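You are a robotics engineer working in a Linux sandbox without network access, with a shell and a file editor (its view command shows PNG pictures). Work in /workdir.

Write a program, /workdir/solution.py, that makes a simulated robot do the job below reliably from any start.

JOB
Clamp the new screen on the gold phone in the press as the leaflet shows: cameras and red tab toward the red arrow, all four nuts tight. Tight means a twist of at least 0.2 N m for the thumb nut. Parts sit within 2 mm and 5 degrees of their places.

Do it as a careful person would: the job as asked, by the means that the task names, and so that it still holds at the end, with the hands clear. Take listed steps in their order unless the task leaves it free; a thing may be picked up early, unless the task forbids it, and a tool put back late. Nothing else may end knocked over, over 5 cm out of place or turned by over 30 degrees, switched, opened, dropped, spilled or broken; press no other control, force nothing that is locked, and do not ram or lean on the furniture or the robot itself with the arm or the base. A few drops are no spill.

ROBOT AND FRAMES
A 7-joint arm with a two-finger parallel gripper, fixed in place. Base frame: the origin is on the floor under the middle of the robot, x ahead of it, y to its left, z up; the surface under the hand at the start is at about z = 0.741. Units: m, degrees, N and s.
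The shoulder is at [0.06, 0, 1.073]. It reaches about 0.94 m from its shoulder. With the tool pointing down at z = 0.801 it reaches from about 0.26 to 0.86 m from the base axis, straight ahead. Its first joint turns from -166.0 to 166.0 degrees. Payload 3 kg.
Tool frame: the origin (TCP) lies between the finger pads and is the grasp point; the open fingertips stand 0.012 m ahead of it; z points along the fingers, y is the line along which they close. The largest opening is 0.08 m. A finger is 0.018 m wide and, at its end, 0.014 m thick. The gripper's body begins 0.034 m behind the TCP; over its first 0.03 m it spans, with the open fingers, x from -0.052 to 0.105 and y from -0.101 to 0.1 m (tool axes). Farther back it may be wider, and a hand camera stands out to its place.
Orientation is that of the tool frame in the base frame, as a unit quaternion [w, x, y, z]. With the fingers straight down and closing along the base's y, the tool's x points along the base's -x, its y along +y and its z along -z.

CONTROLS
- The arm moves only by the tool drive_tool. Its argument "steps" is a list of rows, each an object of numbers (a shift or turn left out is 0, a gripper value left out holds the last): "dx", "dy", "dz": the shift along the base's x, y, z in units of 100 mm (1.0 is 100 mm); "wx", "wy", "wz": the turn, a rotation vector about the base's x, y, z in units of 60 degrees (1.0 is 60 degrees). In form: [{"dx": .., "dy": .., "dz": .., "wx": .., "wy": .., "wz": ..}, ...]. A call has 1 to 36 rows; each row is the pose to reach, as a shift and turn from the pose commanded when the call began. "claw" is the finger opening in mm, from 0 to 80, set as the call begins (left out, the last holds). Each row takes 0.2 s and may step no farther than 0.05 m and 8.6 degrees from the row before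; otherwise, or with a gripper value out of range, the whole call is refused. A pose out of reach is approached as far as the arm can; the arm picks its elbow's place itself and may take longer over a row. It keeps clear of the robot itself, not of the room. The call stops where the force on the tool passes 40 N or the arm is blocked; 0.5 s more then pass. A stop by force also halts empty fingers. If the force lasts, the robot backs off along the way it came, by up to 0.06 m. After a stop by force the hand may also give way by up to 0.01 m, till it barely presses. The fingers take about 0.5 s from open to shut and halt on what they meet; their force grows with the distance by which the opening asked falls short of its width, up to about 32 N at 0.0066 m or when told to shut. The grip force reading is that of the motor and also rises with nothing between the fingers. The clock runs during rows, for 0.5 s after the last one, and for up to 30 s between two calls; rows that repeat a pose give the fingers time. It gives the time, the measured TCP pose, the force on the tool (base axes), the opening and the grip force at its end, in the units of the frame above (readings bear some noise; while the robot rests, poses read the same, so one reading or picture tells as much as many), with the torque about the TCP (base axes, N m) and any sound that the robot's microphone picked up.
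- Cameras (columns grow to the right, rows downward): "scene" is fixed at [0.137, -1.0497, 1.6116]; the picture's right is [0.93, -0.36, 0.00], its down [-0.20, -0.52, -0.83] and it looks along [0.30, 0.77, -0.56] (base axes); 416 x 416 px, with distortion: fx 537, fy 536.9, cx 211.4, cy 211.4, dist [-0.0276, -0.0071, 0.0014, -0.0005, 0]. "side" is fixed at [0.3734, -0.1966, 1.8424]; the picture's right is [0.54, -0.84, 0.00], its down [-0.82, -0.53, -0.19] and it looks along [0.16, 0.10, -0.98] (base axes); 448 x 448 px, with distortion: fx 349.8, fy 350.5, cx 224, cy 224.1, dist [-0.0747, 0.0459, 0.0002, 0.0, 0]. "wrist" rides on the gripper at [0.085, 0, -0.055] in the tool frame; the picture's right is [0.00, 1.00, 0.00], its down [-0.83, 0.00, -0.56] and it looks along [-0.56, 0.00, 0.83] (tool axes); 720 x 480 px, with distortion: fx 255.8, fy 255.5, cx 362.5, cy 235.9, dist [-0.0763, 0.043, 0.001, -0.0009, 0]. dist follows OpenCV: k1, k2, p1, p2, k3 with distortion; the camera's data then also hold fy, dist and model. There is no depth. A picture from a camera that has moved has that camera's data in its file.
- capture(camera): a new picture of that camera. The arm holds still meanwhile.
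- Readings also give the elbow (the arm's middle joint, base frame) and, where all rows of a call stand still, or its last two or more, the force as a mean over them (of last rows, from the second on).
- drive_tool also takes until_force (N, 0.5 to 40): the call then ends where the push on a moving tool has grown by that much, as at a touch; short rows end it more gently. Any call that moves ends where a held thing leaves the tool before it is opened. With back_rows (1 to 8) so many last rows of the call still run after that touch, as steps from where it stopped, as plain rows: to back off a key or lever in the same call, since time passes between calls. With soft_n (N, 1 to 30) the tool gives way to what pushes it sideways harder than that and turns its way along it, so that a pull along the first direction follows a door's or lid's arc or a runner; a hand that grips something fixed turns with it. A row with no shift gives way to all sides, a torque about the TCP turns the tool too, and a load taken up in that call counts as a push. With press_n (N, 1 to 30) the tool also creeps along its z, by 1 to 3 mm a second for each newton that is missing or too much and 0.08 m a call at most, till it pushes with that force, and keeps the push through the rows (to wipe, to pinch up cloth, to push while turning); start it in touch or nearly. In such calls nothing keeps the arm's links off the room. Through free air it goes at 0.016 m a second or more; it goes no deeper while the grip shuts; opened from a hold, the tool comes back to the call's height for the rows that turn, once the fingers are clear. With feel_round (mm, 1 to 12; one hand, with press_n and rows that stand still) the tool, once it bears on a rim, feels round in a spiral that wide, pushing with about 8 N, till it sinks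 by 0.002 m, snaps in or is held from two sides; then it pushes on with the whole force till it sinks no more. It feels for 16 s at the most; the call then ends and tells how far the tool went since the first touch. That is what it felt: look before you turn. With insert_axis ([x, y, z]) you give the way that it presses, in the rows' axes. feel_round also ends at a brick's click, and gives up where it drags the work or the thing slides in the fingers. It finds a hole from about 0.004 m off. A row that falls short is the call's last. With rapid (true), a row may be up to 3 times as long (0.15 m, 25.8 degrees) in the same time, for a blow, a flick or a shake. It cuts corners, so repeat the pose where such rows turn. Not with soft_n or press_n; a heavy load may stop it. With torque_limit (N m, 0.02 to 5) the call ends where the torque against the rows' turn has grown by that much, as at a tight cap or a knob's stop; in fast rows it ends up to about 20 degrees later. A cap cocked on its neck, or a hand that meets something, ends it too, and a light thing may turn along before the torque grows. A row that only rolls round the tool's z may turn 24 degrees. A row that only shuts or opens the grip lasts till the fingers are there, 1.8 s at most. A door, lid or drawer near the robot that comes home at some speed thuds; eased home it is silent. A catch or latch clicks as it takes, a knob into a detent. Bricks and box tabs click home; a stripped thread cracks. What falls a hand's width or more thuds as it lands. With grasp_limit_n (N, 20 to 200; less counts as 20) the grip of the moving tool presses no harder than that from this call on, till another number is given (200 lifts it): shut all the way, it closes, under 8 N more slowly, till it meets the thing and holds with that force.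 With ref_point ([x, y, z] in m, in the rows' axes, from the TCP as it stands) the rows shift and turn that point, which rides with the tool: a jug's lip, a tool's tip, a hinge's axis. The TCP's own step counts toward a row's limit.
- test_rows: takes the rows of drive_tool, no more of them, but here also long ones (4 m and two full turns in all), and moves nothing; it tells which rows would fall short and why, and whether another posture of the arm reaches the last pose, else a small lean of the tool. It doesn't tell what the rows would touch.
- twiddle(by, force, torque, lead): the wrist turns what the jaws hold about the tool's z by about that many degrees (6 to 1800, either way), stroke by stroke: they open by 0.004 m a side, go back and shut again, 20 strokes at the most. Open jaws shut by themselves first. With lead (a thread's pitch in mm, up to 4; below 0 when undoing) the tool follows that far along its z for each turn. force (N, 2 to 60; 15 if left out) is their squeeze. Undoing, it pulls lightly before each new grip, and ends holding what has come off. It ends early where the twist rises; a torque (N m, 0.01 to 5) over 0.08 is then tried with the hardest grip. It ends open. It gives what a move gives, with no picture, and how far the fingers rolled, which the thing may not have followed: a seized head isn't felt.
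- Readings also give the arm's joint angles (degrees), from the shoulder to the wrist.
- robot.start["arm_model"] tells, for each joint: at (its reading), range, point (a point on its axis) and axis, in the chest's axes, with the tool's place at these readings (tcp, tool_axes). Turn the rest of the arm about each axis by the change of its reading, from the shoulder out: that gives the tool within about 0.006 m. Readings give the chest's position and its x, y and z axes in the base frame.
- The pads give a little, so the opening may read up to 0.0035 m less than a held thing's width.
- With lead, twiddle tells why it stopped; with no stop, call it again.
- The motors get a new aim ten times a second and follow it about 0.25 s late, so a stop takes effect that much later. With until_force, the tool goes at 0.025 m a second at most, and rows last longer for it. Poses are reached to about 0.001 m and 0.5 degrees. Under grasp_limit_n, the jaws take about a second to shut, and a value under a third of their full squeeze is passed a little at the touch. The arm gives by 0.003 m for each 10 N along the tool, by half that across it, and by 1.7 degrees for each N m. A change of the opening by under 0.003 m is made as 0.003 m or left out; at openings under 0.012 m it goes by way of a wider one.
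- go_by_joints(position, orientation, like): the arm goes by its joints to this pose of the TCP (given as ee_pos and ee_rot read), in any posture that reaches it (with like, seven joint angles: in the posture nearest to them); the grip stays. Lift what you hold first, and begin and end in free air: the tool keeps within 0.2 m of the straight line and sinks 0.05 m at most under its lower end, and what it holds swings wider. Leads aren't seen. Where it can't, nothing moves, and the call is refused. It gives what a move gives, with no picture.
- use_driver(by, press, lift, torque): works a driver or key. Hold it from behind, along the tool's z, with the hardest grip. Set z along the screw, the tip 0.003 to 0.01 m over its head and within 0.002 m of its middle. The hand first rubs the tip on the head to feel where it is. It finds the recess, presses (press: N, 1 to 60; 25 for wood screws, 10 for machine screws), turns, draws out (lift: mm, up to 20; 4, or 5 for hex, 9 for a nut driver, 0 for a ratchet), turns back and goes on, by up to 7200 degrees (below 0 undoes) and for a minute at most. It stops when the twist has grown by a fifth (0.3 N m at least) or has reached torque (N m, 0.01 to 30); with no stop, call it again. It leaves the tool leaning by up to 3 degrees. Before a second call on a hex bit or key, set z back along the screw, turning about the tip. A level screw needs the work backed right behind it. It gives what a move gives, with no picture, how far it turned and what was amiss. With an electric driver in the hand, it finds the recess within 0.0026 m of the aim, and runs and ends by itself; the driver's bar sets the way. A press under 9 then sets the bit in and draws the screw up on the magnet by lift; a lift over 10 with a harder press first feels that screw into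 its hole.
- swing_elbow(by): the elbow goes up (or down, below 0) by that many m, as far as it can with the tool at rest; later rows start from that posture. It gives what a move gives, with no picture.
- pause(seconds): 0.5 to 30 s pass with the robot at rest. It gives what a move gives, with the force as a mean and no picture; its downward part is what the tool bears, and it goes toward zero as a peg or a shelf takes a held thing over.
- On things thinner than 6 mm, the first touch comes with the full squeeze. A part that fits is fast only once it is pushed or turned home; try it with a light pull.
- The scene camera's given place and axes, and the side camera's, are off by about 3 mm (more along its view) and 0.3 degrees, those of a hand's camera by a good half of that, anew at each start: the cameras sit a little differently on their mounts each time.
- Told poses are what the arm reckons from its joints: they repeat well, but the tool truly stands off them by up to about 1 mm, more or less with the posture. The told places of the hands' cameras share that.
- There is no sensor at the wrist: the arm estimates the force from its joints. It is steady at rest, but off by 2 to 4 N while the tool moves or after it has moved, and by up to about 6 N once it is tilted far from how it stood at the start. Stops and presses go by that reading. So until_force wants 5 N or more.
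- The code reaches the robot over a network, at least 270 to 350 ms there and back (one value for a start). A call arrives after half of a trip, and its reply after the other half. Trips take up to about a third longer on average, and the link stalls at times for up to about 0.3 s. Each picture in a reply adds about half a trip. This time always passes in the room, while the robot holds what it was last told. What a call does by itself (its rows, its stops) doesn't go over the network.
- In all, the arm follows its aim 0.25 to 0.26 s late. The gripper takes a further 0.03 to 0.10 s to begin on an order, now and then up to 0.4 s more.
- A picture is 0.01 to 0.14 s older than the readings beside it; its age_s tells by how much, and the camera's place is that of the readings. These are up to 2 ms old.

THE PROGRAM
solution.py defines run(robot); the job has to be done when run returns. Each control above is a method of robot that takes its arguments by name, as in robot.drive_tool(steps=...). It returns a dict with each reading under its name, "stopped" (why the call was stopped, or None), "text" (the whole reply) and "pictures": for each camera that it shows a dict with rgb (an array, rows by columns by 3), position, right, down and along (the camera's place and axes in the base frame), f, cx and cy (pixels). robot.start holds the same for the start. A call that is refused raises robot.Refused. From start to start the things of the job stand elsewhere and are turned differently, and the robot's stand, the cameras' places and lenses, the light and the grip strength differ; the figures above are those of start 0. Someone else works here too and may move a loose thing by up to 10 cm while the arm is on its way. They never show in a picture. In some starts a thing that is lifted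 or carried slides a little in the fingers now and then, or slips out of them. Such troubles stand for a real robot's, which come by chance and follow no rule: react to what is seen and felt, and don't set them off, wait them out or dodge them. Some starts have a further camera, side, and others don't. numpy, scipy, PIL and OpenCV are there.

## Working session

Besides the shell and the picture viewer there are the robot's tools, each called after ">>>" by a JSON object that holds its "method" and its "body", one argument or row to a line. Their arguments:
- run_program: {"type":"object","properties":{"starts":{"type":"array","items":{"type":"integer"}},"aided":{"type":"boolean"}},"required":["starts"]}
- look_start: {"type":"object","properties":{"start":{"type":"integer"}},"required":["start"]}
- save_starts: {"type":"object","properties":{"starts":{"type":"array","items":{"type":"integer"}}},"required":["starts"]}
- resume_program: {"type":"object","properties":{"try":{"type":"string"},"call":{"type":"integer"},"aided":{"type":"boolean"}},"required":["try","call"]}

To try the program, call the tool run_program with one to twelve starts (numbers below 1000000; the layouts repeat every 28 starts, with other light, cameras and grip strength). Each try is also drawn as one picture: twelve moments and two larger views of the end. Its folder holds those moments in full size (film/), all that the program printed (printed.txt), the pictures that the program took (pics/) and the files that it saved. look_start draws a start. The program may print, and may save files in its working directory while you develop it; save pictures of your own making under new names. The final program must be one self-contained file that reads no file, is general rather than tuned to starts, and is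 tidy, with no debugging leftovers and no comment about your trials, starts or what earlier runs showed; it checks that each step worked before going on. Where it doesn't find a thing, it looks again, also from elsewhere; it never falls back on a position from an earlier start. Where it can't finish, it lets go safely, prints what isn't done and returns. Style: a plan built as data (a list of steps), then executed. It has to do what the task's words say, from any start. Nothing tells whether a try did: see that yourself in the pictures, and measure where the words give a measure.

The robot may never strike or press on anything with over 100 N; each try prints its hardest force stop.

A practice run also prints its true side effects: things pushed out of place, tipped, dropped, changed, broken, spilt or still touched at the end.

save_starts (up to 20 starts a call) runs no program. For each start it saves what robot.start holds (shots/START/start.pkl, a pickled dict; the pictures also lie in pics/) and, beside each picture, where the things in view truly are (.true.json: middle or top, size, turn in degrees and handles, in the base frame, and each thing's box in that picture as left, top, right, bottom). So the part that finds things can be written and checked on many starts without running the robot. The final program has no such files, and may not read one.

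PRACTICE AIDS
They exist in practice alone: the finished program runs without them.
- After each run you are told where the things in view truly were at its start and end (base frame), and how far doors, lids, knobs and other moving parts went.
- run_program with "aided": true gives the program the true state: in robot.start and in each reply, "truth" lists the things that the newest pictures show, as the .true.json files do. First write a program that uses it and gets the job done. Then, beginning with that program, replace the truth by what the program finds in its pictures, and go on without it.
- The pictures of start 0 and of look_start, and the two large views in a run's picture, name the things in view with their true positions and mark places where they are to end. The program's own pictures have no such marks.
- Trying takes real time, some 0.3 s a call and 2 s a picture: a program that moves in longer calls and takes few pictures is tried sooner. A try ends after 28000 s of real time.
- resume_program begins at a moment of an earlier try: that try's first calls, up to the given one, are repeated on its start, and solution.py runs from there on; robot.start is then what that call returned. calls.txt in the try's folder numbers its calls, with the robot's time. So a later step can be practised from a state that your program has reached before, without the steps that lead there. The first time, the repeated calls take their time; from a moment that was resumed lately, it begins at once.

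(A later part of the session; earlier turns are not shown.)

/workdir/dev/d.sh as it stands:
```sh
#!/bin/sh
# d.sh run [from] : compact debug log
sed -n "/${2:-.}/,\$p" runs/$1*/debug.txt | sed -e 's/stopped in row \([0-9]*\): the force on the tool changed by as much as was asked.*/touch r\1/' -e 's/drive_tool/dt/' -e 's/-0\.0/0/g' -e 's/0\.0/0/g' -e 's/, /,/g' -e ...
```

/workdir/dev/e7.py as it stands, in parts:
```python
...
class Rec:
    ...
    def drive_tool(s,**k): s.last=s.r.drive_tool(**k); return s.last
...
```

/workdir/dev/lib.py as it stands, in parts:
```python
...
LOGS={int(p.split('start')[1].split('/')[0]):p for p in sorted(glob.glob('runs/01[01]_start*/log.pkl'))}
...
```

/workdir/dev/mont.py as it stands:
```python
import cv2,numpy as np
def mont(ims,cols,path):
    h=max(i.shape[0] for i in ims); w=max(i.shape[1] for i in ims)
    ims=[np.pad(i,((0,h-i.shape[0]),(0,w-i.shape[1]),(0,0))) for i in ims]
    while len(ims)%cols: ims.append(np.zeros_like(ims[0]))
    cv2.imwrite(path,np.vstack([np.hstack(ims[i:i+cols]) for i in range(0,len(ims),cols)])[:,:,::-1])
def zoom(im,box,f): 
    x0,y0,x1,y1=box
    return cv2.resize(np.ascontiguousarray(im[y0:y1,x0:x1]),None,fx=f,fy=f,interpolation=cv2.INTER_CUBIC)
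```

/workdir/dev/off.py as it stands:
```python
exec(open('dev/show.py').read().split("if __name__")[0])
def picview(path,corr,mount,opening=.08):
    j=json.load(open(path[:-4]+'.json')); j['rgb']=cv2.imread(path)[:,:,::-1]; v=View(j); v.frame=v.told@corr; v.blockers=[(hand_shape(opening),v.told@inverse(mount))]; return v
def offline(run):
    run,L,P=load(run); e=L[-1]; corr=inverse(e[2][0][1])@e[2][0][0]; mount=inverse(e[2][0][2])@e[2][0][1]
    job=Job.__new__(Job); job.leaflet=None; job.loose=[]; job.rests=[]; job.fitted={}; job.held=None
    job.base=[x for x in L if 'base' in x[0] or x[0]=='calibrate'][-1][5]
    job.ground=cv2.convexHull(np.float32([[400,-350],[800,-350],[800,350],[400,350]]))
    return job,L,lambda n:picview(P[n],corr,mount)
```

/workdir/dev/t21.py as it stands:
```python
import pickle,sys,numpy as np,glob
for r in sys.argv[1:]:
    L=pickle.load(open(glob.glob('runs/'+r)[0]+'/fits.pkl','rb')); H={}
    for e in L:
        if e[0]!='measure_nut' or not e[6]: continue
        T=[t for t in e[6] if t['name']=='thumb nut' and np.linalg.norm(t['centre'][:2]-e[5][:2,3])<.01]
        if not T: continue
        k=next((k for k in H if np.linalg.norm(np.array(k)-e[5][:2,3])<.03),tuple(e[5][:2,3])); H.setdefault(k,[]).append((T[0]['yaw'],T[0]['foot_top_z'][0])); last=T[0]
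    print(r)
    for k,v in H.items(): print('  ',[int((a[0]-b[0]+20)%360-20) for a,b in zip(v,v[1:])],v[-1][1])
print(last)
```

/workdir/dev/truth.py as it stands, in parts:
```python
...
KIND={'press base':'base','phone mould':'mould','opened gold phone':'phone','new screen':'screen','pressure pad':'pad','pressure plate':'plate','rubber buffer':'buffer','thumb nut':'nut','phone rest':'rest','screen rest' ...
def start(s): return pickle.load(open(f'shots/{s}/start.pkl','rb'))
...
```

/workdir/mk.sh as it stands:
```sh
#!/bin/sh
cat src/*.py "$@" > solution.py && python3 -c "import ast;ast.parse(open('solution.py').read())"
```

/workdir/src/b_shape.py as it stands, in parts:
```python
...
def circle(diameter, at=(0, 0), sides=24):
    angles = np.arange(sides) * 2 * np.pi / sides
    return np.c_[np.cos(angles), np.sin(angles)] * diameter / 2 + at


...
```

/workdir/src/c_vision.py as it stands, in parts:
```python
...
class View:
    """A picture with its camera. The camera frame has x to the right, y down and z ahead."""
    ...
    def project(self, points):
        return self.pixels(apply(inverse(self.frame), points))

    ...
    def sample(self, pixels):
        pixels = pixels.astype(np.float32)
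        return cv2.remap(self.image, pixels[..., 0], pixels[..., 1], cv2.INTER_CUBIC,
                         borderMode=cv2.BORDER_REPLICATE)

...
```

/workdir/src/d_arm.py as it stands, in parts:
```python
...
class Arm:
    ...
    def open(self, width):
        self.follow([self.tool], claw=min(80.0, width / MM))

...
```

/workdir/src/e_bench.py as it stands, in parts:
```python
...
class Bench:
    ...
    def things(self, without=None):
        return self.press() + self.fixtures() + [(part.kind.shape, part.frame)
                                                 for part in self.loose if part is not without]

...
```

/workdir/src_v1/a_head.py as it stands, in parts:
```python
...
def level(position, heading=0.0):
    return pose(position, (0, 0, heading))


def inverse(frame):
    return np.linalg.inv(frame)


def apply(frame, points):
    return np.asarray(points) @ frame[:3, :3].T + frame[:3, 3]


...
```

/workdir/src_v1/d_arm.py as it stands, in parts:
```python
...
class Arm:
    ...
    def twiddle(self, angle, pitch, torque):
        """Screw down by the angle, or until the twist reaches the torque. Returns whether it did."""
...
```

```bash
cd /workdir && for s in 72 78; do echo "=== $s"; dev/d.sh 022_start$s | grep -v "m_held\|m_base" | head -60; done
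```

```text
=== 72
== #0 t0 cpu1 find the press base
== #6 t6 cpu1 measure the base and the camera
#16 p8 calibrate 0.98 n943 d[-1.4,1.7,1.0] r[0,0,0.3]
== #16 t22 cpu2 find the leaflet
#17 swing_elbow t24 z886.6 F[-0.4,-0.8,1.1] op80.1 |   0 None [23.3,-69.4]
== #21 t30 cpu3 find the parts
== #33 t48 cpu17 clear the room round the press
#37 p18 measure 0.99 n187 d[0.3,0,0.5] r[-0.6,0.3,0]
seen [572.8,459.1,742.0] y176.8 t0 [(0.742,0)]
took buffer cost 0.8 grip [0,0,15.5] tilt 0 twist 0 r 0.688 op 16.1
#44 dt t83 z757.5 F[-0.6,-0.7,1.1] op16.1 | touch r12
laid [506.4,424.6,742.2] y73.2 t0.1
#50 p20 measure 0.63 n119 d[0.2,-1.6,1.4] r[1.4,-0.2,0]
seen [480.5,531.7,742.0] y89.3 t0 [(0.742,0)]
took buffer cost 0.8 grip [0,0,15.5] tilt 0 twist -7 r 0.678 op 16.1
#59 dt t111 z757.3 F[1.1,-1.8,3.7] op16.1 | touch r13
laid [389.7,519.4,741.6] y57.5 t0.1
#65 p22 measure 0.92 n155 d[-0.3,-0.1,0.8] r[0.9,0.4,0]
seen [456.9,488.3,742.0] y173.0 t0 [(0.742,0)]
took nut cost 0.8 grip [0,0,15.5] tilt 0 twist 2 r 0.629 op 25.7
#72 dt t136 z757.6 F[-2.2,-0.7,3.9] op25.7 | touch r12
laid [444.9,420.3,741.9] y77.5 t0.3
== #74 t139 cpu26 bring the press within reach
base [562.9,581.7,742.0] y-36.7 t0 short 33.6
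Trouble with the step 'bring the press within reach': the arm does not reach a pose.
base [530.3,580.1,742.0] y-38.3 t0 short 8.4
#114 swing_elbow t215 z901.8 F[-0.4,-1.4,2.4] op80.1 |   0 None [18.2,-72.3]
parts [('phone','[293.4,631.5,756.8] y-28.2 t1.0'),('screen','[354.8,712.2,756.3] y-38.9 t0.5'),('buffer','[506.1,423.9,742.0] y24.3 t0'),('buffer','[549.5,320,742.0] y141.3 t0')]
== #126 t232 cpu39 bring the press within reach
base [512.1,578.2,742.1] y-38.5 t0 short -4.6
== #140 t268 cpu40 set the mould on the two pins
#145 p39 measure 0.87 n557 d[-0.7,0.3,0.2] r[0.2,0.1,0.1]
seen [468.0,750,742.1] y151.7 t0 [(0.742,0)]
Trouble with the step 'set the mould on the two pins': there is no free place for the mould.
base [512.2,578.2,742.2] y-38.5 t0 short -4.6
#154 swing_elbow t294 z1001.8 F[-0.7,-0.5,2.6] op79.8 |   0 None [29.7,-14.2]
parts [('phone','[293.3,631.6,756.9] y-28.3 t0.8'),('screen','[354.7,711.4,757.4] y-39.1 t0.6'),('nut','[508.8,276.9,742.2] y30.8 t0'),('nut','[443.7,418.3,742.2] y141.8 t0')]
== #164 t307 cpu55 set the mould on the two pins
#165 swing_elbow t321 z1002.1 F[0,-0.9,0.8] op79.8 |   0 None [33.9,7.8]
#169 p49 measure 0.85 n534 d[-0.7,-0.8,0.7] r[0.3,0.1,-0.5]
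seen [468.5,750.5,742.2] y151.5 t0 [(0.742,0)]
Trouble with the step 'set the mould on the two pins': there is no free place for the mould.
base [512.3,578.2,742.2] y-38.5 t0 short -4.4
#176 swing_elbow t338 z901.4 F[-0.4,-0.5,3.3] op79.8 |   0 None [10.8,-75.1]
parts [('phone','[293.2,631.6,757.0] y-28.3 t0.9'),('screen','[354.5,711.9,756.8] y-39.0 t0.4'),('plate','[762.2,457.3,742.2] y144.1 t0'),('buffer','[389.5,519.8,742.2] y4.8 t0')]
== #188 t356 cpu68 set the mould on the two pins
#192 p59 measure 0.94 n596 d[-1.0,-1.0,0.3] r[0.1,0.2,-0.3]
seen [468.7,750.5,742.3] y151.6 t0 [(0.742,0)]
Trouble with the step 'set the mould on the two pins': there is no free place for the mould.
base [512.3,578.0,742.2] y-38.5 t0 short -4.6
#201 swing_elbow t389 z1002.1 F[-0.7,-0.4,0.5] op80.1 |   0 None [23.3,-10.6]
parts [('phone','[293.2,631.7,756.6] y-28.2 t1.1'),('screen','[354.5,712.1,756.5] y-39.1 t0.4'),('nut','[508.9,276.7,742.2] y84.2 t0'),('nut','[443.8,418.5,742.2] y2.2 t0')]
== #211 t403 cpu83 set the mould on the two pins
#215 p69 measure 0.89 n561 d[-0.9,-0.9,0.3] r[0.2,0.3,-0.2]
seen [468.8,750.6,742.3] y151.7 t0 [(0.742,0)]
Trouble with the step 'set the mould on the two pins': there is no free place for the mould.
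base [512.2,578.2,742.3] y-38.5 t0 short -4.5
#224 swing_elbow t439 z1002.6 F[0,-2.2,2.6] op80.1 |   0 None [11.9,-5.1]
parts [('mould','[467.4,749.8,742.3] y151.8 t0'),('phone','[293.5,631.2,756.9] y-28.2 t1.1'),('screen','[354.7,711.5,756.8] y-39.1 t0.3'),('buffer','[505.8,423.4,742.3] y1.7 t0'),('nut','[443.6,418.0,
== #234 t452 cpu102 set the mould on the two pins
=== 78
== #0 t0 cpu1 find the press base
== #2 t2 cpu1 measure the base and the camera
#12 p6 calibrate 0.98 n1240 d[4.1,-0.9,0.4] r[0,0,0.1]
== #12 t19 cpu1 find the leaflet
== #16 t25 cpu3 find the parts
== #28 t43 cpu20 clear the room round the press
#33 p16 measure 0.48 n81 d[-0.2,0.6,0.1] r[0.5,-1.3,0]
seen [814.4,85.9,741.4] y0.3 t0 []
Trouble with the step 'clear the room round the press': the nut is not in the fingers.
base [665.7,109.4,741.4] y-162.5 t0 short -70.5
parts [('phone','[543.2,293.2,755.8] y-67.6 t0.4'),('screen','[670.5,369.4,755.3] y-99.0 t1.1')]
== #55 t112 cpu51 clear the room round the press
== #55 t112 cpu53 bring the press within reach
== #55 t112 cpu53 set the mould on the two pins
#59 p26 measure 0.96 n606 d[-0.3,0.1,1.1] r[-0.1,-0.1,-0.3]
seen [778.3,423.2,741.5] y104.6 t0 [(0.742,0)]
Trouble with the step 'set the mould on the two pins': there is no free place for the mould.
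base [665.4,109.5,741.4] y-162.6 t0 short -70.8
#66 swing_elbow t153 z901.0 F[1.7,0.9,1.0] op79.7 |   0 None [15.5,-74.3]
parts [('phone','[543.5,292.8,755.6] y-67.7 t0.3'),('screen','[670.2,368.2,755.7] y-98.9 t0.5'),('buffer','[814.7,205.4,741.4] y161.1 t0'),('nut','[438.1,21.0,741.4] y177.5 t0')]
== #78 t169 cpu72 set the mould on the two pins
#82 p36 measure 0.84 n548 d[0,0,0] r[0,0,-0.2]
seen [777.3,422.1,741.4] y104.2 t0 [(0.742,0)]
Trouble with the step 'set the mould on the two pins': there is no free place for the mould.
base [665.4,109.6,741.5] y-162.5 t0 short -70.8
#91 swing_elbow t210 z1001.5 F[1.9,-0.5,-0.4] op79.7 |   0 None [21.8,-9.8]
parts [('pad','[577.0,-80.7,741.5] y62.5 t0'),('phone','[544.0,293.7,755.4] y-68.6 t1.0'),('screen','[669.9,368.7,756.2] y-99.1 t0.9'),('buffer','[815.1,205.8,741.5] y161.0 t0'),('nut','[675.2,258.0,7
== #101 t222 cpu93 set the mould on the two pins
#105 p46 measure 0.94 n594 d[-0.4,-0.8,0.3] r[0,0,-0.1]
seen [778.0,422.4,741.5] y104.2 t0 [(0.742,0)]
Trouble with the step 'set the mould on the two pins': there is no free place for the mould.
base [665.5,109.3,741.5] y-162.5 t0 short -70.7
#114 swing_elbow t264 z1001.5 F[2.2,1.3,0.5] op80 |   0 None [11.7,-5.0]
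parts [('phone','[543.5,293.1,755.9] y-67.9 t0.6'),('screen','[669.8,368.5,755.9] y-98.9 t0.5'),('buffer','[814.6,205.5,741.5] y162.3 t0')]
== #124 t276 cpu112 set the mould on the two pins
#128 p56 measure 0.85 n550 d[-0.2,-1.1,0.3] r[0.1,-0.1,0.1]
seen [777.9,422.2,741.5] y104.3 t0 [(0.742,0)]
Trouble with the step 'set the mould on the two pins': there is no free place for the mould.
base [665.6,109.5,741.5] y-162.5 t0 short -70.6
parts [('phone','[543.7,293.3,755.6] y-67.9 t0.7'),('screen','[670.2,368.5,756.0] y-98.9 t0.5'),('plate','[755.3,-157.2,741.5] y2.4 t0'),('buffer','[566.7,392.1,741.5] y39.9 t0')]
== #146 t326 cpu130 set the mould on the two pins
#150 p66 measure 0.95 n606 d[-0.6,-0.5,0.3] r[0,0,-0.1]
seen [777.7,422.0,741.5] y104.3 t0 [(0.742,0)]
Trouble with the step 'set the mould on the two pins': there is no free place for the mould.
Not done: set the mould on the two pins; lay the phone in the mould,cameras toward the arrow; lean; lay the screen on the phone,red tab toward the arrow; lay the pad on the screen; slide the plate ont
```

```bash
cd /workdir && cat dev/lib.py dev/truth.py dev/t20.py dev/lay.py | head -150; cat runs/022_start6[125]/printed.txt | cut -c1-300 | tail -30
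```

```text
import sys,pickle,glob,time; sys.path.insert(0,'dev')
from mont import *
from truth import *
for f in sorted(glob.glob('src/*.py')): exec(compile(open(f).read(),f,'exec'))
LOGS={int(p.split('start')[1].split('/')[0]):p for p in sorted(glob.glob('runs/01[01]_start*/log.pkl'))}
class Replay:
    def __init__(s,st): s.start=st
    def capture(s,**k): return s.next
def views_of(path):
    st,L=pickle.load(open(path,'rb')); R=Replay(st); a=Arm(R); V=[]
    for n,r,o in L:
        a.note(r); R.next=o; v=a.look(); v.tag=n; v.reading=r; v.raw=o['pictures']['wrist']['position']; V.append(v)
    return a,V
def true_frames(s):
    return [(KIND[t['name']],level([*t['centre'][:2],t['foot_top_z'][0]],t['yaw'])) for t in things(s%28) if t['name'] in KIND]
def draw(v,shape,F,blockers=(),z=-450,pad=15):
    l,p,n,w=match_edges(v,shape,F,blockers,2); q=v.project(apply(F,l))
    x0,y0=np.maximum(q.min(0)-pad,0).astype(int); x1,y1=(q.max(0)+pad).astype(int)
    if z<0: z=-z/max(x1-x0,(y1-y0)*1.3)
    im=zoom(np.clip(v.image,0,255).astype(np.uint8),(x0,y0,x1,y1),z)
    for a,b,ww in zip(q,p,w):
        g=ww>0 and np.linalg.norm(a-b)<.8; a=((a-(x0,y0)+.5)*z-.5)
        cv2.circle(im,tuple((a*16).astype(int)),16,(255,0,255) if g else (255,255,0),-1,cv2.LINE_AA,4)
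    return im
import json,pickle,numpy as np
KIND={'press base':'base','phone mould':'mould','opened gold phone':'phone','new screen':'screen','pressure pad':'pad','pressure plate':'plate','rubber buffer':'buffer','thumb nut':'nut','phone rest':'rest','screen rest':'rest'}
def start(s): return pickle.load(open(f'shots/{s}/start.pkl','rb'))
def things(s):
    best=[]
    for c in start(s)['pictures']:
        for t in json.load(open(f'shots/{s}/pics/000_{c}.true.json'))['things']:
            if not any(u['name']==t['name'] and u['centre']==t['centre'] for u in best): best.append(t)
    return best
exec(open('dev/off.py').read())
job,L,V=offline('021_start57')
e=[e for e in L if e[0]=='measure'][-1]
T=job.table
job.rests=[(REST,level((.633,.346,T+.014),-78))]
part=Part(SCREEN,e[5]); print(tilt_of(e[5]))
job.loose=[part,Part(MOULD,level((.74,.388,T),89)),Part(PHONE,level((.462,.23,T+.014),-59))]
flat=level([*part.frame[:2,3],T],yaw_of(part.frame))
t0=time.time(); S=job.slides(part,flat); print(len(S),np.round(S[:8],3),time.time()-t0)
t0=time.time(); print(job.free_spot(NUT,[hand(.0155*UP,0,e) for e in LEANS],.027)[:3,3],time.time()-t0)
t0=time.time(); print(job.free_spot(PLATE,[hand(.022*UP,0,16)],.016)[:3,3],time.time()-t0)
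exec(open('dev/ba.py').read()); from truth import *
import sys
ims=[]
for s in range(28):
    d=start(s); v=View(d['pictures']['side' if 'side' in d['pictures'] else 'scene'])
    T=things(s); b=[t for t in T if t['name']=='press base'][0]['centre']; az=np.arctan2(b[1],b[0]-.06); az=np.round(az/np.pi*4)*np.pi/4 if 0 else az
    res=.002; U,W=np.meshgrid(np.arange(.5,-.5,-res),np.arange(1.05,.3,-res))
    R=level((.06,0,0),np.degrees(az)); P=apply(R,np.stack([W,U,0*U+.745],-1))
    im=np.clip(v.sample(v.project(P)),0,255).astype(np.uint8).copy()
    def px(p): q=apply(inverse(R),np.c_[p[:,:2],np.zeros(len(p))]); return np.c_[(.5-q[:,1])/res,(1.05-q[:,0])/res].astype(np.int32)
    for r in (.8,.85): cv2.polylines(im,[px(circle(2*r,(.06,0),200))],True,(255,0,0),1)
    for t in T:
        F=level(t['centre'],t['yaw']); o=oblong(*t['size'][:2]); cv2.polylines(im,[px(apply(F,np.c_[o,0*o[:,0]]))],True,(255,255,0),1)
    cv2.putText(im,'%d az%.0f'%(s,np.degrees(az)),(5,365),0,.7,(255,0,255),2); ims.append(im)
mont(ims[:16],4,'view/a.png'); mont(ims[16:],4,'view/b.png')
Trouble with the step 'set the mould on the two pins': the arm was stopped (stopped in row 3: the held thing left the tool; the commanded pose is now 
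Dragged screen [704.2, 317.2, 740.8] y-87.3 t0.0
Dragged screen [715.4, 308.3, 740.8] y-88.3 t0.0
Trouble with the step 'screw a nut onto post 3': the arm was stopped (stopped in row 3: the force on the tool passed its limit at 40 N (the readings a
Trouble with the step 'screw a nut onto post 4': the base is not where it was.
Trouble with the step 'screw a nut onto post 4': the base is not where it was.
Trouble with the step 'screw a nut onto post 4': the base is not where it was.
Trouble with the step 'screw a nut onto post 4': the base is not where it was.
Trouble with the step 'screw a nut onto post 4': the base is not where it was.
Not done: screw a nut onto post 4; tighten the four nuts crosswise; take the hand away. | last: == #640 t1158 cpu76 screw a nut onto post 4 []
Trouble with the step 'put a buffer on post 3': the base is not where it was.
Trouble with the step 'put a buffer on post 3': the base is not where it was.
The screen is clamped on the phone, and all four nuts are tight. | last: == #925 t1673 cpu101 take the hand away ['0.12', '0.14', '0.11', '0.13', '0.10', '0.13', '0.08', '0.17']
Trouble with the step 'put a buffer on post 1': the base is not where it was.
Trouble with the step 'screw a nut onto post 3': the base is not where it was.
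Trouble with the step 'screw a nut onto post 3': the base is not where it was.
Trouble with the step 'screw a nut onto post 3': the base is not where it was.
Trouble with the step 'screw a nut onto post 3': the base is not where it was.
Trouble with the step 'screw a nut onto post 3': the base is not where it was.
Not done: screw a nut onto post 3; screw a nut onto post 4; tighten the four nuts crosswise; take the hand away. | last: == #535 t1004 cpu70 screw a nut onto post 3 []
```

```bash
cd /workdir && python3 - <<'E'
exec(open('dev/lib.py').read())
import cv2
ims=[]
for s in (72,78):
    f=sorted(glob.glob('runs/022_start%d/film/*.png'%s))
    ims+= [cv2.imread(f[0])[:,:,::-1],cv2.imread(f[-1])[:,:,::-1]]
print([i.shape for i in ims])
mont(ims,2,'view/a.png')
E
```

```text
[(400, 640, 3), (400, 640, 3), (400, 640, 3), (400, 640, 3)]
```

View /workdir/view/a.png

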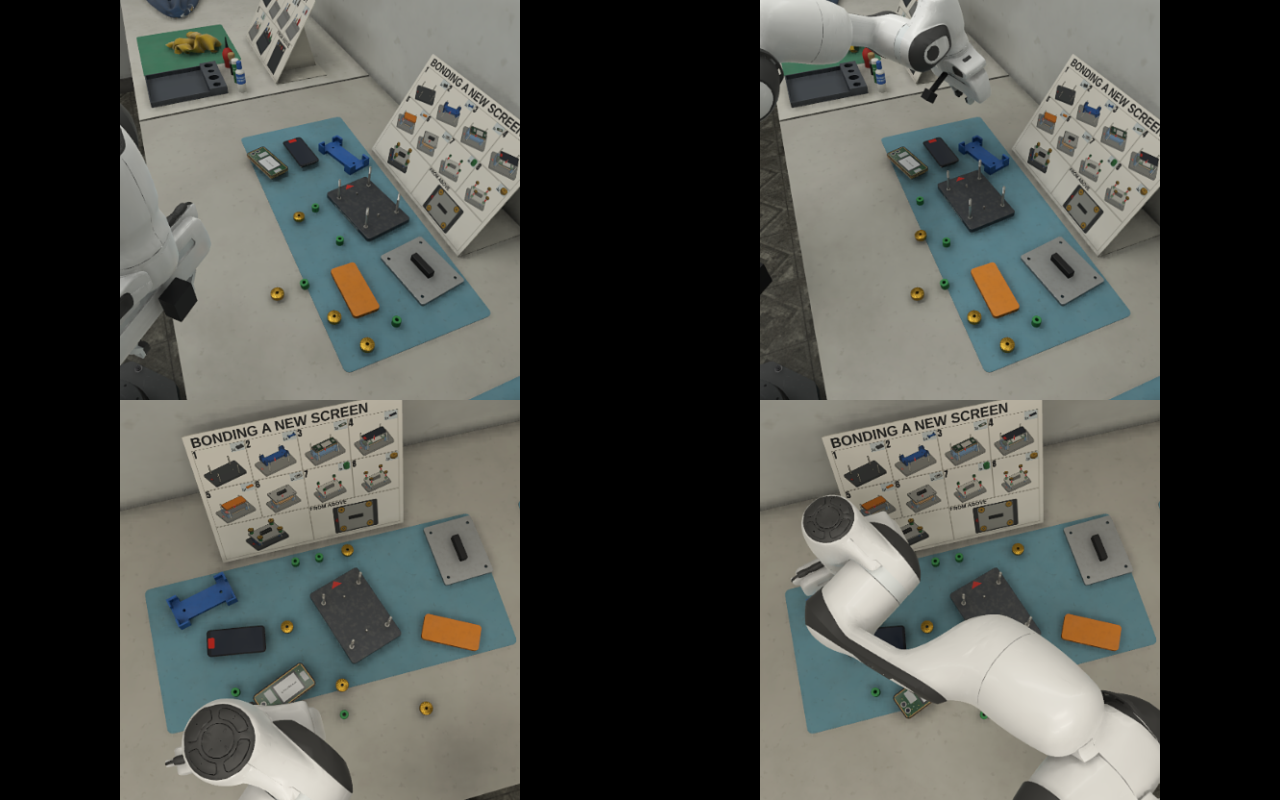

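```bash
cd /workdir && cat > dev/lay2.py <<'E'
exec(open('dev/lib.py').read())
ims=[]
for s in range(28):
    d=start(s); v=View(d['pictures']['side' if 'side' in d['pictures'] else 'scene'])
    T=things(s); b=[t for t in T if t['name']=='press base'][0]['centre']; az=np.arctan2(b[1],b[0]-.06)
    res=.0035; U,W=np.meshgrid(np.arange(.6,-.6,-res),np.arange(1.05,.0,-res))
    R=level((.06,0,0),np.degrees(az)); P=apply(R,np.stack([W,U,0*U+.742],-1))
    im=np.clip(v.sample(v.project(P)),0,255).astype(np.uint8).copy()
    def px(p): q=apply(inverse(R),np.c_[p[:,:2],np.zeros(len(p))]); return np.c_[(.6-q[:,1])/res,(1.05-q[:,0])/res].astype(np.int32)
    for r in (.4,.8): cv2.polylines(im,[px(circle(2*r,(.06,0),200))],True,(255,0,0),1)
    pts=np.float32([t['centre'][:2] for t in T if t['name'] in KIND]); cv2.polylines(im,[px(cv2.convexHull(pts)[:,0])],True,(255,255,0),1)
    cv2.circle(im,tuple(px(np.array([d['ee_pos']]))[0]),3,(255,0,255),-1)
    cv2.putText(im,'%d az%.0f'%(s,np.degrees(az)),(5,290),0,.6,(255,0,255),2); ims.append(im)
mont(ims,6,'view/a.png')
E
python3 dev/lay2.py
```

```text
(no output)
```

View /workdir/view/a.png

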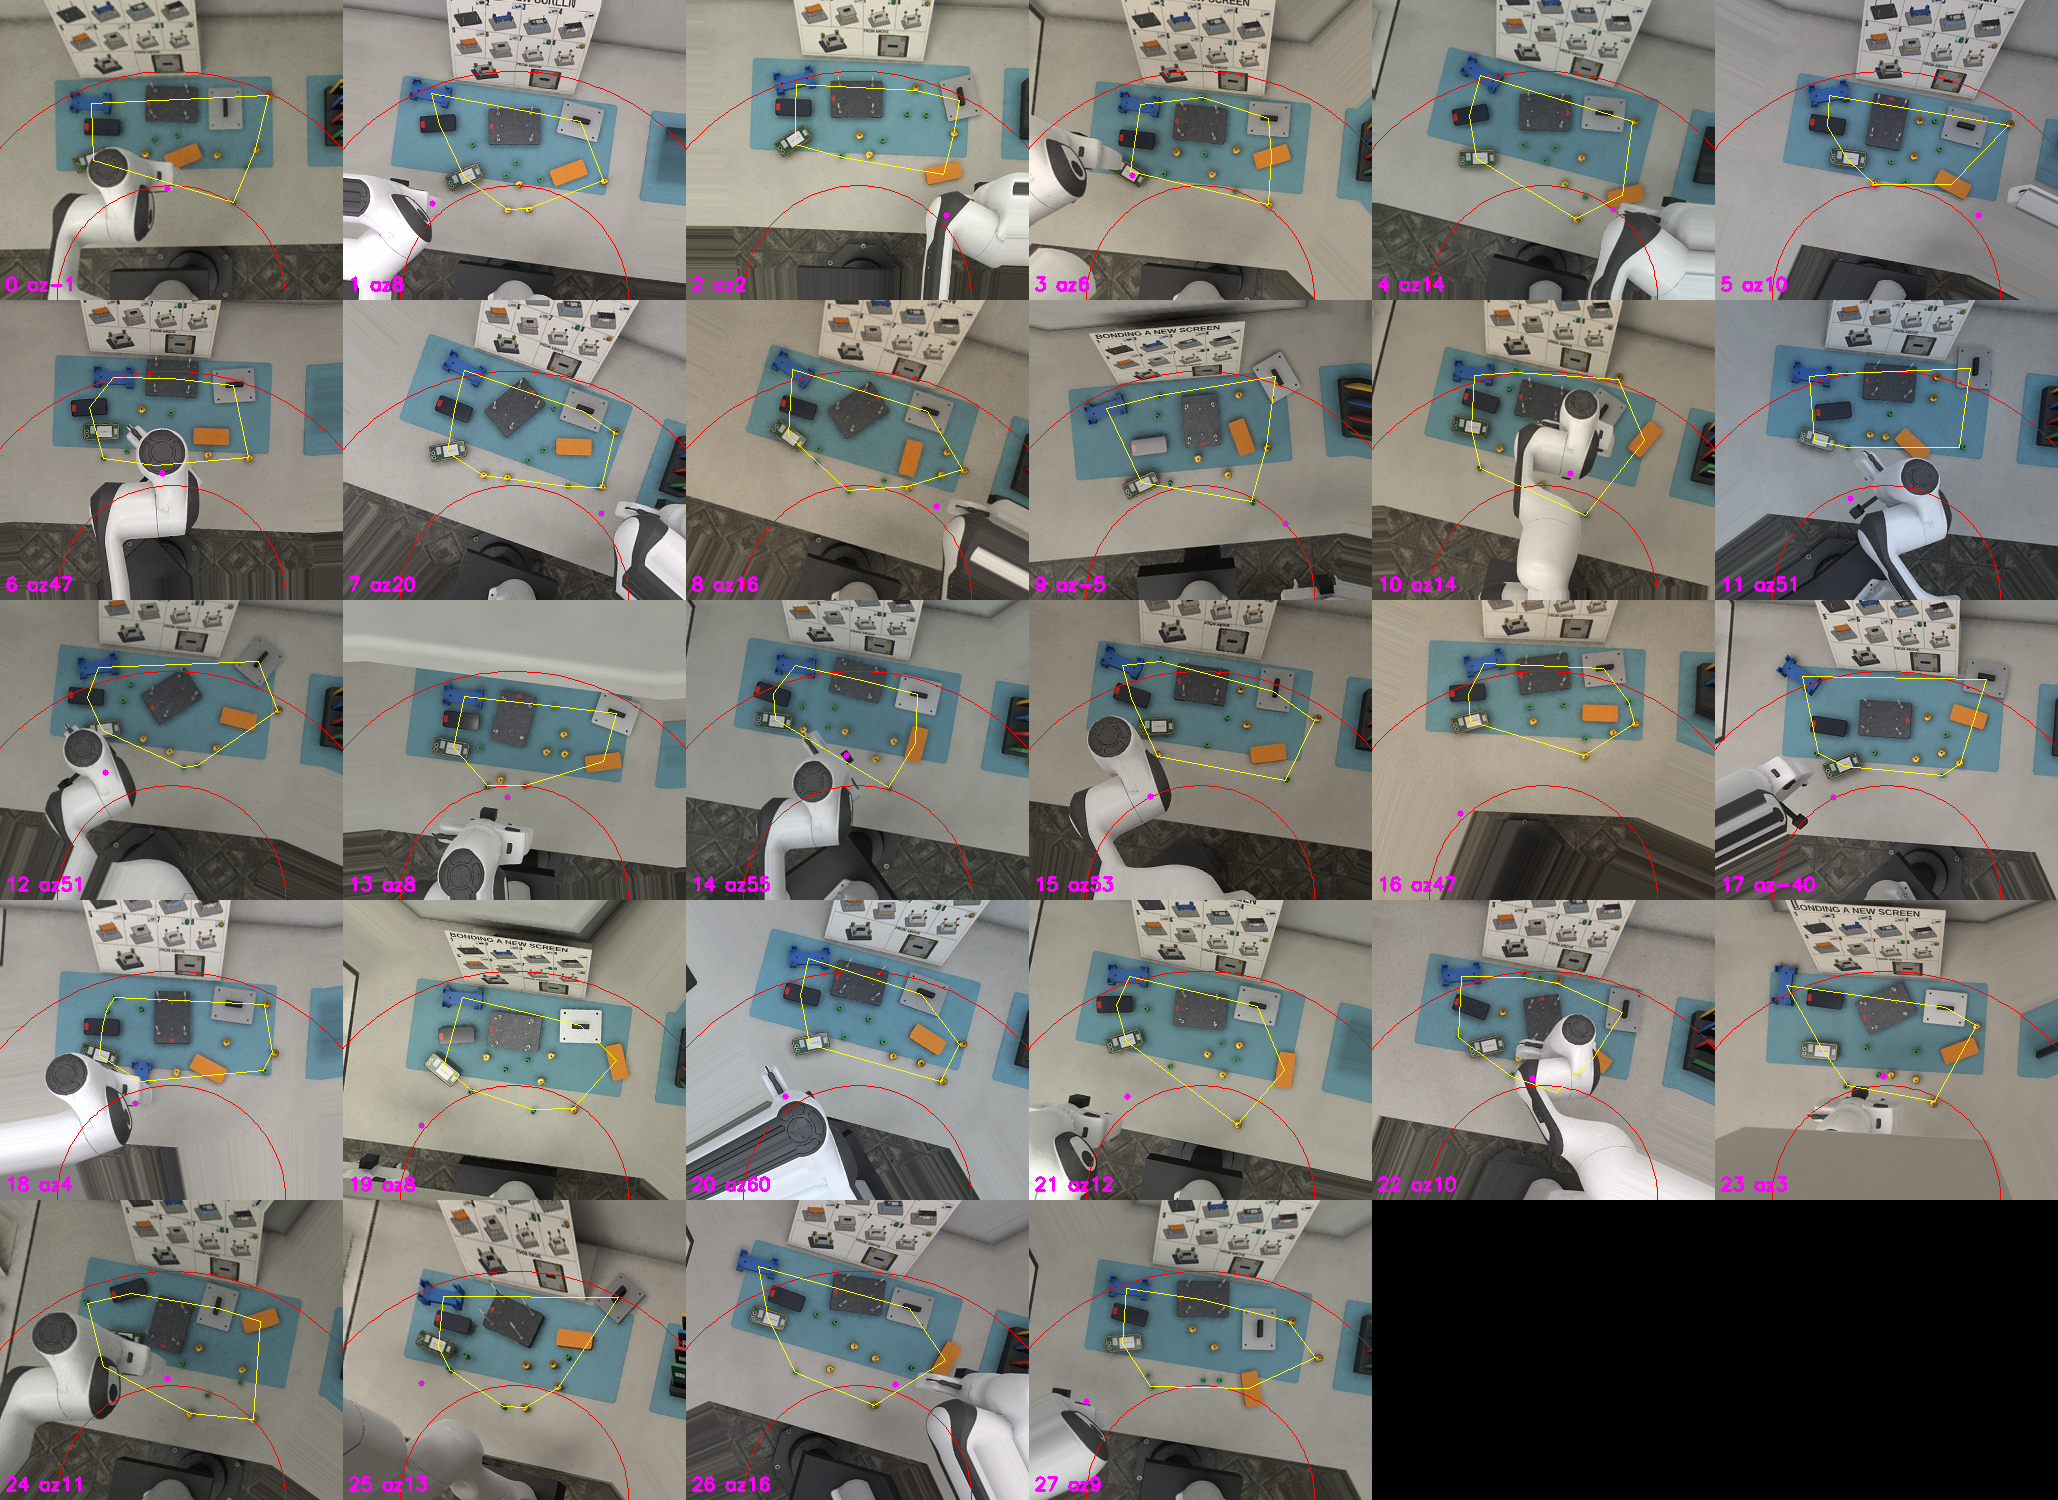

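```bash
cd /workdir && python3 - <<'E'
exec(open('dev/lib.py').read())
print({t['name'] for t in things(16)})
print([t for t in things(16) if 'leaf' in t['name'] or 'mat' in t['name']])
print(LOGS.keys())
E
grep -l leaflet dev/t*.py; cat dev/t14.py | head -40
```

```text
{'pressure plate', 'pressure pad', 'opened gold phone', 'rubber buffer', 'press base', 'thumb nut', 'phone mould', 'new screen'}
[]
dict_keys([37, 43, 34, 38, 40, 41, 44, 45, 47, 50, 53, 54])
dev/t9.py
import sys; sys.argv=['x']; __name__='x'; exec(open('dev/show.py').read())
ims=[]
for r in ('019_start3','019_start5','017','018'):
  run,L,P=load(r); P=sorted(P,key=lambda p:int(p.split('/')[-1].split('_')[0])); prev=None
  for who,n,vs,names,guess,res,truth in L:
    if who=='inspect': prev=None
    if who=='measure_held' and names[0] in('nut','buffer') and prev is None:
        prev=1; K=KN[names[0]]
        v=mkview(P[n],*vs[0]); f=best_fit([v],K.shape,guess,[3,.2,3,.1,4,.01],(),1.01); T=inverse(vs[0][2])
        print(r[:3],n,names[0],'guess',((T@guess)[[0,2],3]*1e3).round(1),'tight',((T@res)[[0,2],3]*1e3).round(1),'free %.2f'%f.share,((T@f.frame)[[0,2],3]*1e3).round(1),'tilt %.1f'%turn_between(np.eye(4),inverse(guess)@f.frame)[1])
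        if r=='019_start3' and names[0]=='nut': ims.append(draw(v,K.shape,res,z=-450,pad=25))
mont(ims,3,'view/a.png')
```

```bash
cd /workdir && grep -rh "twiddle" runs/*/debug.txt runs/*/printed.txt | cut -c1-260 | sed 's/^ *//' | awk 'NR<=14 || NR%9==0' | head -50; grep -rl "twiddle" runs/*/solution.py | tr '\n' ' '
```

```text
#282 twiddle t524 z829.5 F[0.1, -1.5, 0.1] op40.4 |   {'by': 1675.122758678687, 'force': 25, 'torque': 0.4, 'lead': 1.0} 970.0 [108.4, 97.6]
#283 twiddle t574 z827.8 F[-0.2, 0.2, -2.6] op39.3 |   {'by': 705.122758678687, 'force': 25, 'torque': 0.4, 'lead': 1.0} 705.0 [109.2, 83.4]
#383 twiddle t695 z829.5 F[0.0, -0.1, 0.5] op39.3 |   1673 960.0 [-22.8, 112.2]
#384 twiddle t745 z828.5 F[0.4, 0.1, 0.5] op39.3 |   713 713.0 [-22.4, 106.9]
#408 twiddle t850 z831.3 F[1.0, 0.4, 0.5] op41.4 |   1669 970.0 [-28.3, 119.9]
#409 twiddle t902 z829.7 F[0.3, 0.1, 0.9] op39.3 |   699 700.0 [-23.5, 102.9]
#433 twiddle t1004 z831.6 F[0.0, -1.6, 1.1] op39.3 |   1668 960.0 [-25.0, 112.0]
#434 twiddle t1055 z830.3 F[0.7, -0.2, 0.8] op39.3 |   708 708.0 [-19.9, 103.2]
#460 twiddle t1160 z831.0 F[-0.6, -1.2, 0.6] op39.3 |   1673 970.0 [-26.1, 119.4]
#461 twiddle t1210 z828.6 F[1.2, -0.5, 0.8] op39.3 |   703 703.0 [-22.7, 104.8]
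#471 twiddle t1236 z827.5 F[1.4, -1.4, 1.9] op40.3 |   200 200.0 [-19.9, 82.9]
#480 twiddle t1270 z826.5 F[0.0, -0.4, 0.5] op40.5 |   200 200.0 [-20.2, 92.3]
#489 twiddle t1295 z826.4 F[0.8, -0.3, 0.9] op39.3 |   200 200.0 [-18.2, 84.6]
#498 twiddle t1319 z827.9 F[1.3, -0.1, 0.7] op40.7 |   200 200.0 [-20.8, 83.4]
#533 twiddle t1428 z826.8 F[0.8, -0.4, 0.2] op40.3 |   200 200.0 [-19.6, 83.8]
#612 twiddle t1692 z825.4 F[1.5, -1.4, 1.3] op40.9 |   200 200.0 [-19.8, 83.4]
#693 twiddle t1943 z826.5 F[1.9, -0.6, 0.2] op41.4 |   200 200.0 [-15.7, 86.0]
#774 twiddle t2200 z826.3 F[0.9, 0.4, 1.7] op40.3 |   200 200.0 [-16.9, 85.2]
#871 twiddle t2471 z826.6 F[1.0, -1.0, 1.0] op41.6 |   200 200.0 [-20.3, 83.0]
#952 twiddle t2701 z825.6 F[1.0, 0.8, 0.9] op41.4 |   200 200.0 [-20.2, 83.5]
#1033 twiddle t2951 z826.3 F[1.6, 0.6, -0.7] op41.4 |   200 200.0 [-15.7, 85.0]
#1114 twiddle t3198 z826.7 F[1.2, -0.5, 0.3] op40.7 |   200 200.0 [-16.6, 84.6]
#1195 twiddle t3442 z826.6 F[0.3, -0.8, -0.2] op41.4 |   200 200.0 [-19.4, 83.3]
#1292 twiddle t3706 z826.1 F[1.7, -1.2, -0.2] op41.4 |   200 200.0 [-19.4, 83.4]
#1373 twiddle t3951 z826.5 F[0.8, -1.3, -0.2] op41.4 |   200 200.0 [-15.5, 86.3]
#1454 twiddle t4186 z826.5 F[1.7, -0.2, 0.4] op41.4 |   200 200.0 [-17.1, 84.9]
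#1533 twiddle t4439 z826.0 F[2.0, 0.8, 0.7] op40.7 |   200 200.0 [-19.1, 84.2]
#1630 twiddle t4700 z826.3 F[1.7, -0.1, -0.5] op41.2 |   200 200.0 [-19.1, 83.7]
#1711 twiddle t4955 z825.9 F[1.9, -0.3, -0.7] op41.6 |   200 200.0 [-16.0, 85.4]
#1792 twiddle t5202 z826.3 F[1.8, -0.7, 0.3] op41.4 |   200 200.0 [-16.8, 85.5]
#1873 twiddle t5440 z827.0 F[1.6, 0.8, 0.1] op40.0 |   200 200.0 [-19.4, 83.9]
#1970 twiddle t5709 z826.5 F[2.0, -0.9, 1.4] op39.3 |   200 200.0 [-18.5, 86.5]
#2051 twiddle t5955 z826.7 F[2.7, -0.3, -0.1] op41.4 |   200 200.0 [-15.5, 85.8]
#2132 twiddle t6206 z826.2 F[1.5, 0.5, 0.5] op41.4 |   200 200.0 [-17.0, 85.5]
#2212 twiddle t6470 z826.3 F[1.6, -0.3, 1.1] op40.3 |   200 200.0 [-19.2, 83.0]
#2293 twiddle t6734 z826.4 F[1.8, 0.4, 1.4] op40.3 |   200 200.0 [-20.5, 90.5]
runs/008_start19/solution.py runs/013_start19/solution.py runs/014_start19/solution.py runs/015_start19/solution.py runs/016_start47/solution.py runs/017_start47/solution.py runs/018_start47/solution.py runs/019_start3/solution.py runs/019_start5/solution.py runs/020_start3/solution.py runs/021_start57/solution.py runs/021_start58/solution.py runs/021_start61/solution.py runs/022_start57/solution.py runs/022_start61/solution.py runs/022_start62/solution.py runs/022_start65/solution.py runs/022_start67/solution.py runs/022_start70/solution.py runs/022_start72/solution.py runs/022_start78/solution.py 
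```

```bash
cd /workdir && python3 dev/t21.py 022_start62 022_start67 022_start70 022_start57; grep "hard" runs/022_start62/debug.txt | cut -c1-100 | tail -24; grep -n "tighten" runs/022_start6[27]/debug.txt | cut -c1-120
```

```text
022_start62
   [166, 0, 180, 179, 178, 17] 0.811
   [5, 0, 180, 181, 124, 25] 0.811
   [178, 0, 180, 164, 35, 9] 0.811
   [179, 0, 178, 127, 26, 24] 0.811
022_start67
   [-5, 0, 178, 173, 144, 54, 10, 6, 0, 1, 2, 1, 0, 1, 0, 1] 0.811
   [180, 0, 180, 163, 0, 1, 11, 11, 1, 2, 2, 1, 0, 1, 1, 1] 0.811
   [184, 2, 0, 164, 15, 32, 1, 1, 0, 0, 0, 1, 0, 0, 1, 0, 0] 0.811
   [-1, 0, 180, 180, 125, 26, 19, 8, 2, 1, 2, 1, 1, 1, 1] 0.811
022_start70
   [-7, 0, 180, 179, 180, 89, 22] 0.811
   [181, 1, 180, 163, 88, 1, 1] 0.811
   [180, 0, 175, 169, 88, 0, 0] 0.812
   [-2, 4, 155, 41, 5, 5, 0] 0.811
022_start57
   [6, -1, 181, 180, 180, 180, 166, 11, 2, 2, 1, 1, 1, 0, 1, 1] 0.811
   [179, 0, -1, 180, 179, 89, 2, 1, 0, 1, 1, 0, 1, 1, 0, 1, 0] 0.811
   [3, 0, 180, 180, 135, 1, 0, 0, 0, 0, 0, 0, 1, 0, 0] 0.811
   [2, 0, 180, 180, 162, 87, 25, 0, 0, 0, 1, 0, 0, 0, 0] 0.811
{'name': 'thumb nut', 'centre': [0.607, 0.132, 0.819], 'size': [0.027, 0.026, 0.015], 'yaw': -169.0, 'tilt': 0, 'foot_top_z': [0.811, 0.826]}
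    hard 0 0.07 [0.01, 0.09, 0.03, 0.02, 0.13, 0.11] grip 20.9
    hard 1 0.06 [0.02, 0.11, 0.1, 0.06, -0.01, 0.06] grip 21.2
    hard 2 -0.01 [-0.03, -0.02, 0.0, 0.01, 0.03, -0.04] grip 20.4
    hard 3 0.07 [0.07, 0.11, 0.01, 0.06, 0.06, 0.08] grip 21.1
    hard 0 0.07 [0.03, 0.04, 0.06, 0.13, 0.03, 0.11] grip 20.4
    hard 1 0.04 [0.11, 0.04, 0.04, 0.04, -0.06, 0.04] grip 21.1
    hard 2 0.10 [-0.04, 0.08, 0.12, 0.05, 0.15, 0.27] grip 21.2
    hard 3 0.19 [0.14, 0.19, 0.23, 0.21, 0.21, 0.18] grip 20.3
    hard 0 0.14 [0.02, 0.1, 0.09, 0.18, 0.13, 0.3] grip 20.8
    hard 1 0.09 [-0.04, 0.03, 0.26, 0.11, 0.1, 0.09] grip 21.0
    hard 2 0.15 [0.24, 0.02, 0.19, 0.11, 0.13, 0.19] grip 20.8
    hard 3 0.08 [0.02, 0.18, 0.35, -0.15, 0.02, 0.06] grip 20.5
    hard 0 0.12 [0.12, 0.21, 0.22, 0.06, -0.02, 0.12] grip 20.6
    hard 1 0.14 [0.37, 0.11, 0.16, 0.1, 0.06, 0.05] grip 20.7
    hard 2 0.11 [-0.07, 0.08, 0.18, 0.2, 0.29, 0.0] grip 21.2
    hard 3 0.13 [0.25, 0.24, 0.18, 0.23, -0.04, -0.1] grip 20.9
    hard 0 0.10 [0.06, 0.25, 0.27, -0.02, -0.07, 0.1] grip 21.2
    hard 1 0.13 [0.15, 0.33, 0.03, 0.05, 0.02, 0.17] grip 21.3
    hard 2 0.08 [0.15, 0.1, 0.18, 0.18, -0.02, -0.09] grip 20.5
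    hard 3 0.17 [0.03, 0.25, 0.17, 0.29, 0.13, 0.15] grip 19.7
runs/022_start62/debug.txt:362:== #599 t1182 cpu94 tighten the four nuts crosswise
runs/022_start67/debug.txt:355:== #586 t1150 cpu92 tighten the four nuts crosswise
runs/022_start67/debug.txt:483:Trouble with the step 'tighten the four nuts crosswise': the nuts do not become tight.
runs/022_start67/debug.txt:487:== #1060 t1840 cpu104 tighten the four nuts crosswise
runs/022_start67/debug.txt:615:Trouble with the step 'tighten the four nuts crosswise': the nuts do not become tight.
runs/022_start67/debug.txt:619:== #1532 t2530 cpu117 tighten the four nuts crosswise
runs/022_start67/debug.txt:644:  File "solution.py", line 1611, in tighten
```

```bash
cd /workdir && tail -22 runs/022_start62/calls.txt; cat > dev/x5.py <<'E'


def run(robot):
    def dt(rows, **k): return robot.drive_tool(steps=rows, **k)
    def say(tag, o): print(tag, (o['stopped'] or '-')[:70], 'Mz', o['moment'][2], 'F', o['ft_force'], 'j7', o['joint angles'][6], 'g', o['grip_force'], 'op', o['opening'], 'z', o['ee_pos'][2])
    o = dt([{'dz': -0.07 * i} for i in (1, 2, 3, 4, 4)]); say('down', o); j0 = o['joint angles'][6]
    def stroke(limit, rate, total):
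        o = dt([{}] + [{'wz': -rate * (i + 1) / 60} for i in range(int(total / rate))], torque_limit=limit)
        return o
    def back(o):
        d = o['joint angles'][6] - j0
        o = dt([{}] * 3 + [{'wz': d * (i + 1) / 6 / 60} for i in range(6)], claw=41)
        return o
    for rate in (2, 6):
        for limit in (0.05, 0.1, 0.2):
            o = stroke(limit, rate, 60); say('air %g %g' % (rate, limit), o); back(o)
    for rate in (2, 6):
        for limit in (0.15, 0.2, 0.25, 0.3, 0.35, 0.4, 0.5):
            o = dt([{}], claw=0, grasp_limit_n=200); m = o['moment'][2]
            o = stroke(limit, rate, 60); say('nut %g %g M0 %g' % (rate, limit, m), o); back(o)
    for t in (0.15, 0.2, 0.25, 0.3):
        o = robot.twiddle(by=90, force=60, torque=t, lead=1); print('tw', t, [l for l in o['text'].split('\n') if not l.startswith(('time', 'ee_', 'ft_', 'open', 'grip', 'joint', 'elbow', 'chest'))]); back(o)
    o = dt([{}], claw=0, grasp_limit_n=200); say('shut', o)
    for i in range(8):
        o = dt([{'dz': -0.0075}, {'dz': -0.015}, {'dz': -0.015}, {'dz': -0.015}]); say('push', o)
        if o['stopped']: break
E
./mk.sh dev/x5.py
```

```text
906 1644.5 s drive_tool
907 1645.8 s drive_tool
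908 1647.0 s drive_tool
909 1648.7 s drive_tool
910 1650.0 s drive_tool
911 1654.9 s drive_tool
912 1656.3 s drive_tool
913 1657.5 s drive_tool
914 1657.9 s capture
915 1659.3 s drive_tool
916 1660.9 s drive_tool
917 1662.2 s drive_tool
918 1663.4 s drive_tool
919 1664.8 s drive_tool
920 1666.0 s drive_tool
921 1667.2 s drive_tool
922 1668.7 s drive_tool
923 1669.9 s drive_tool
924 1671.1 s drive_tool
925 1672.8 s drive_tool
926 1674.0 s drive_tool
927 1676.1 s drive_tool
```

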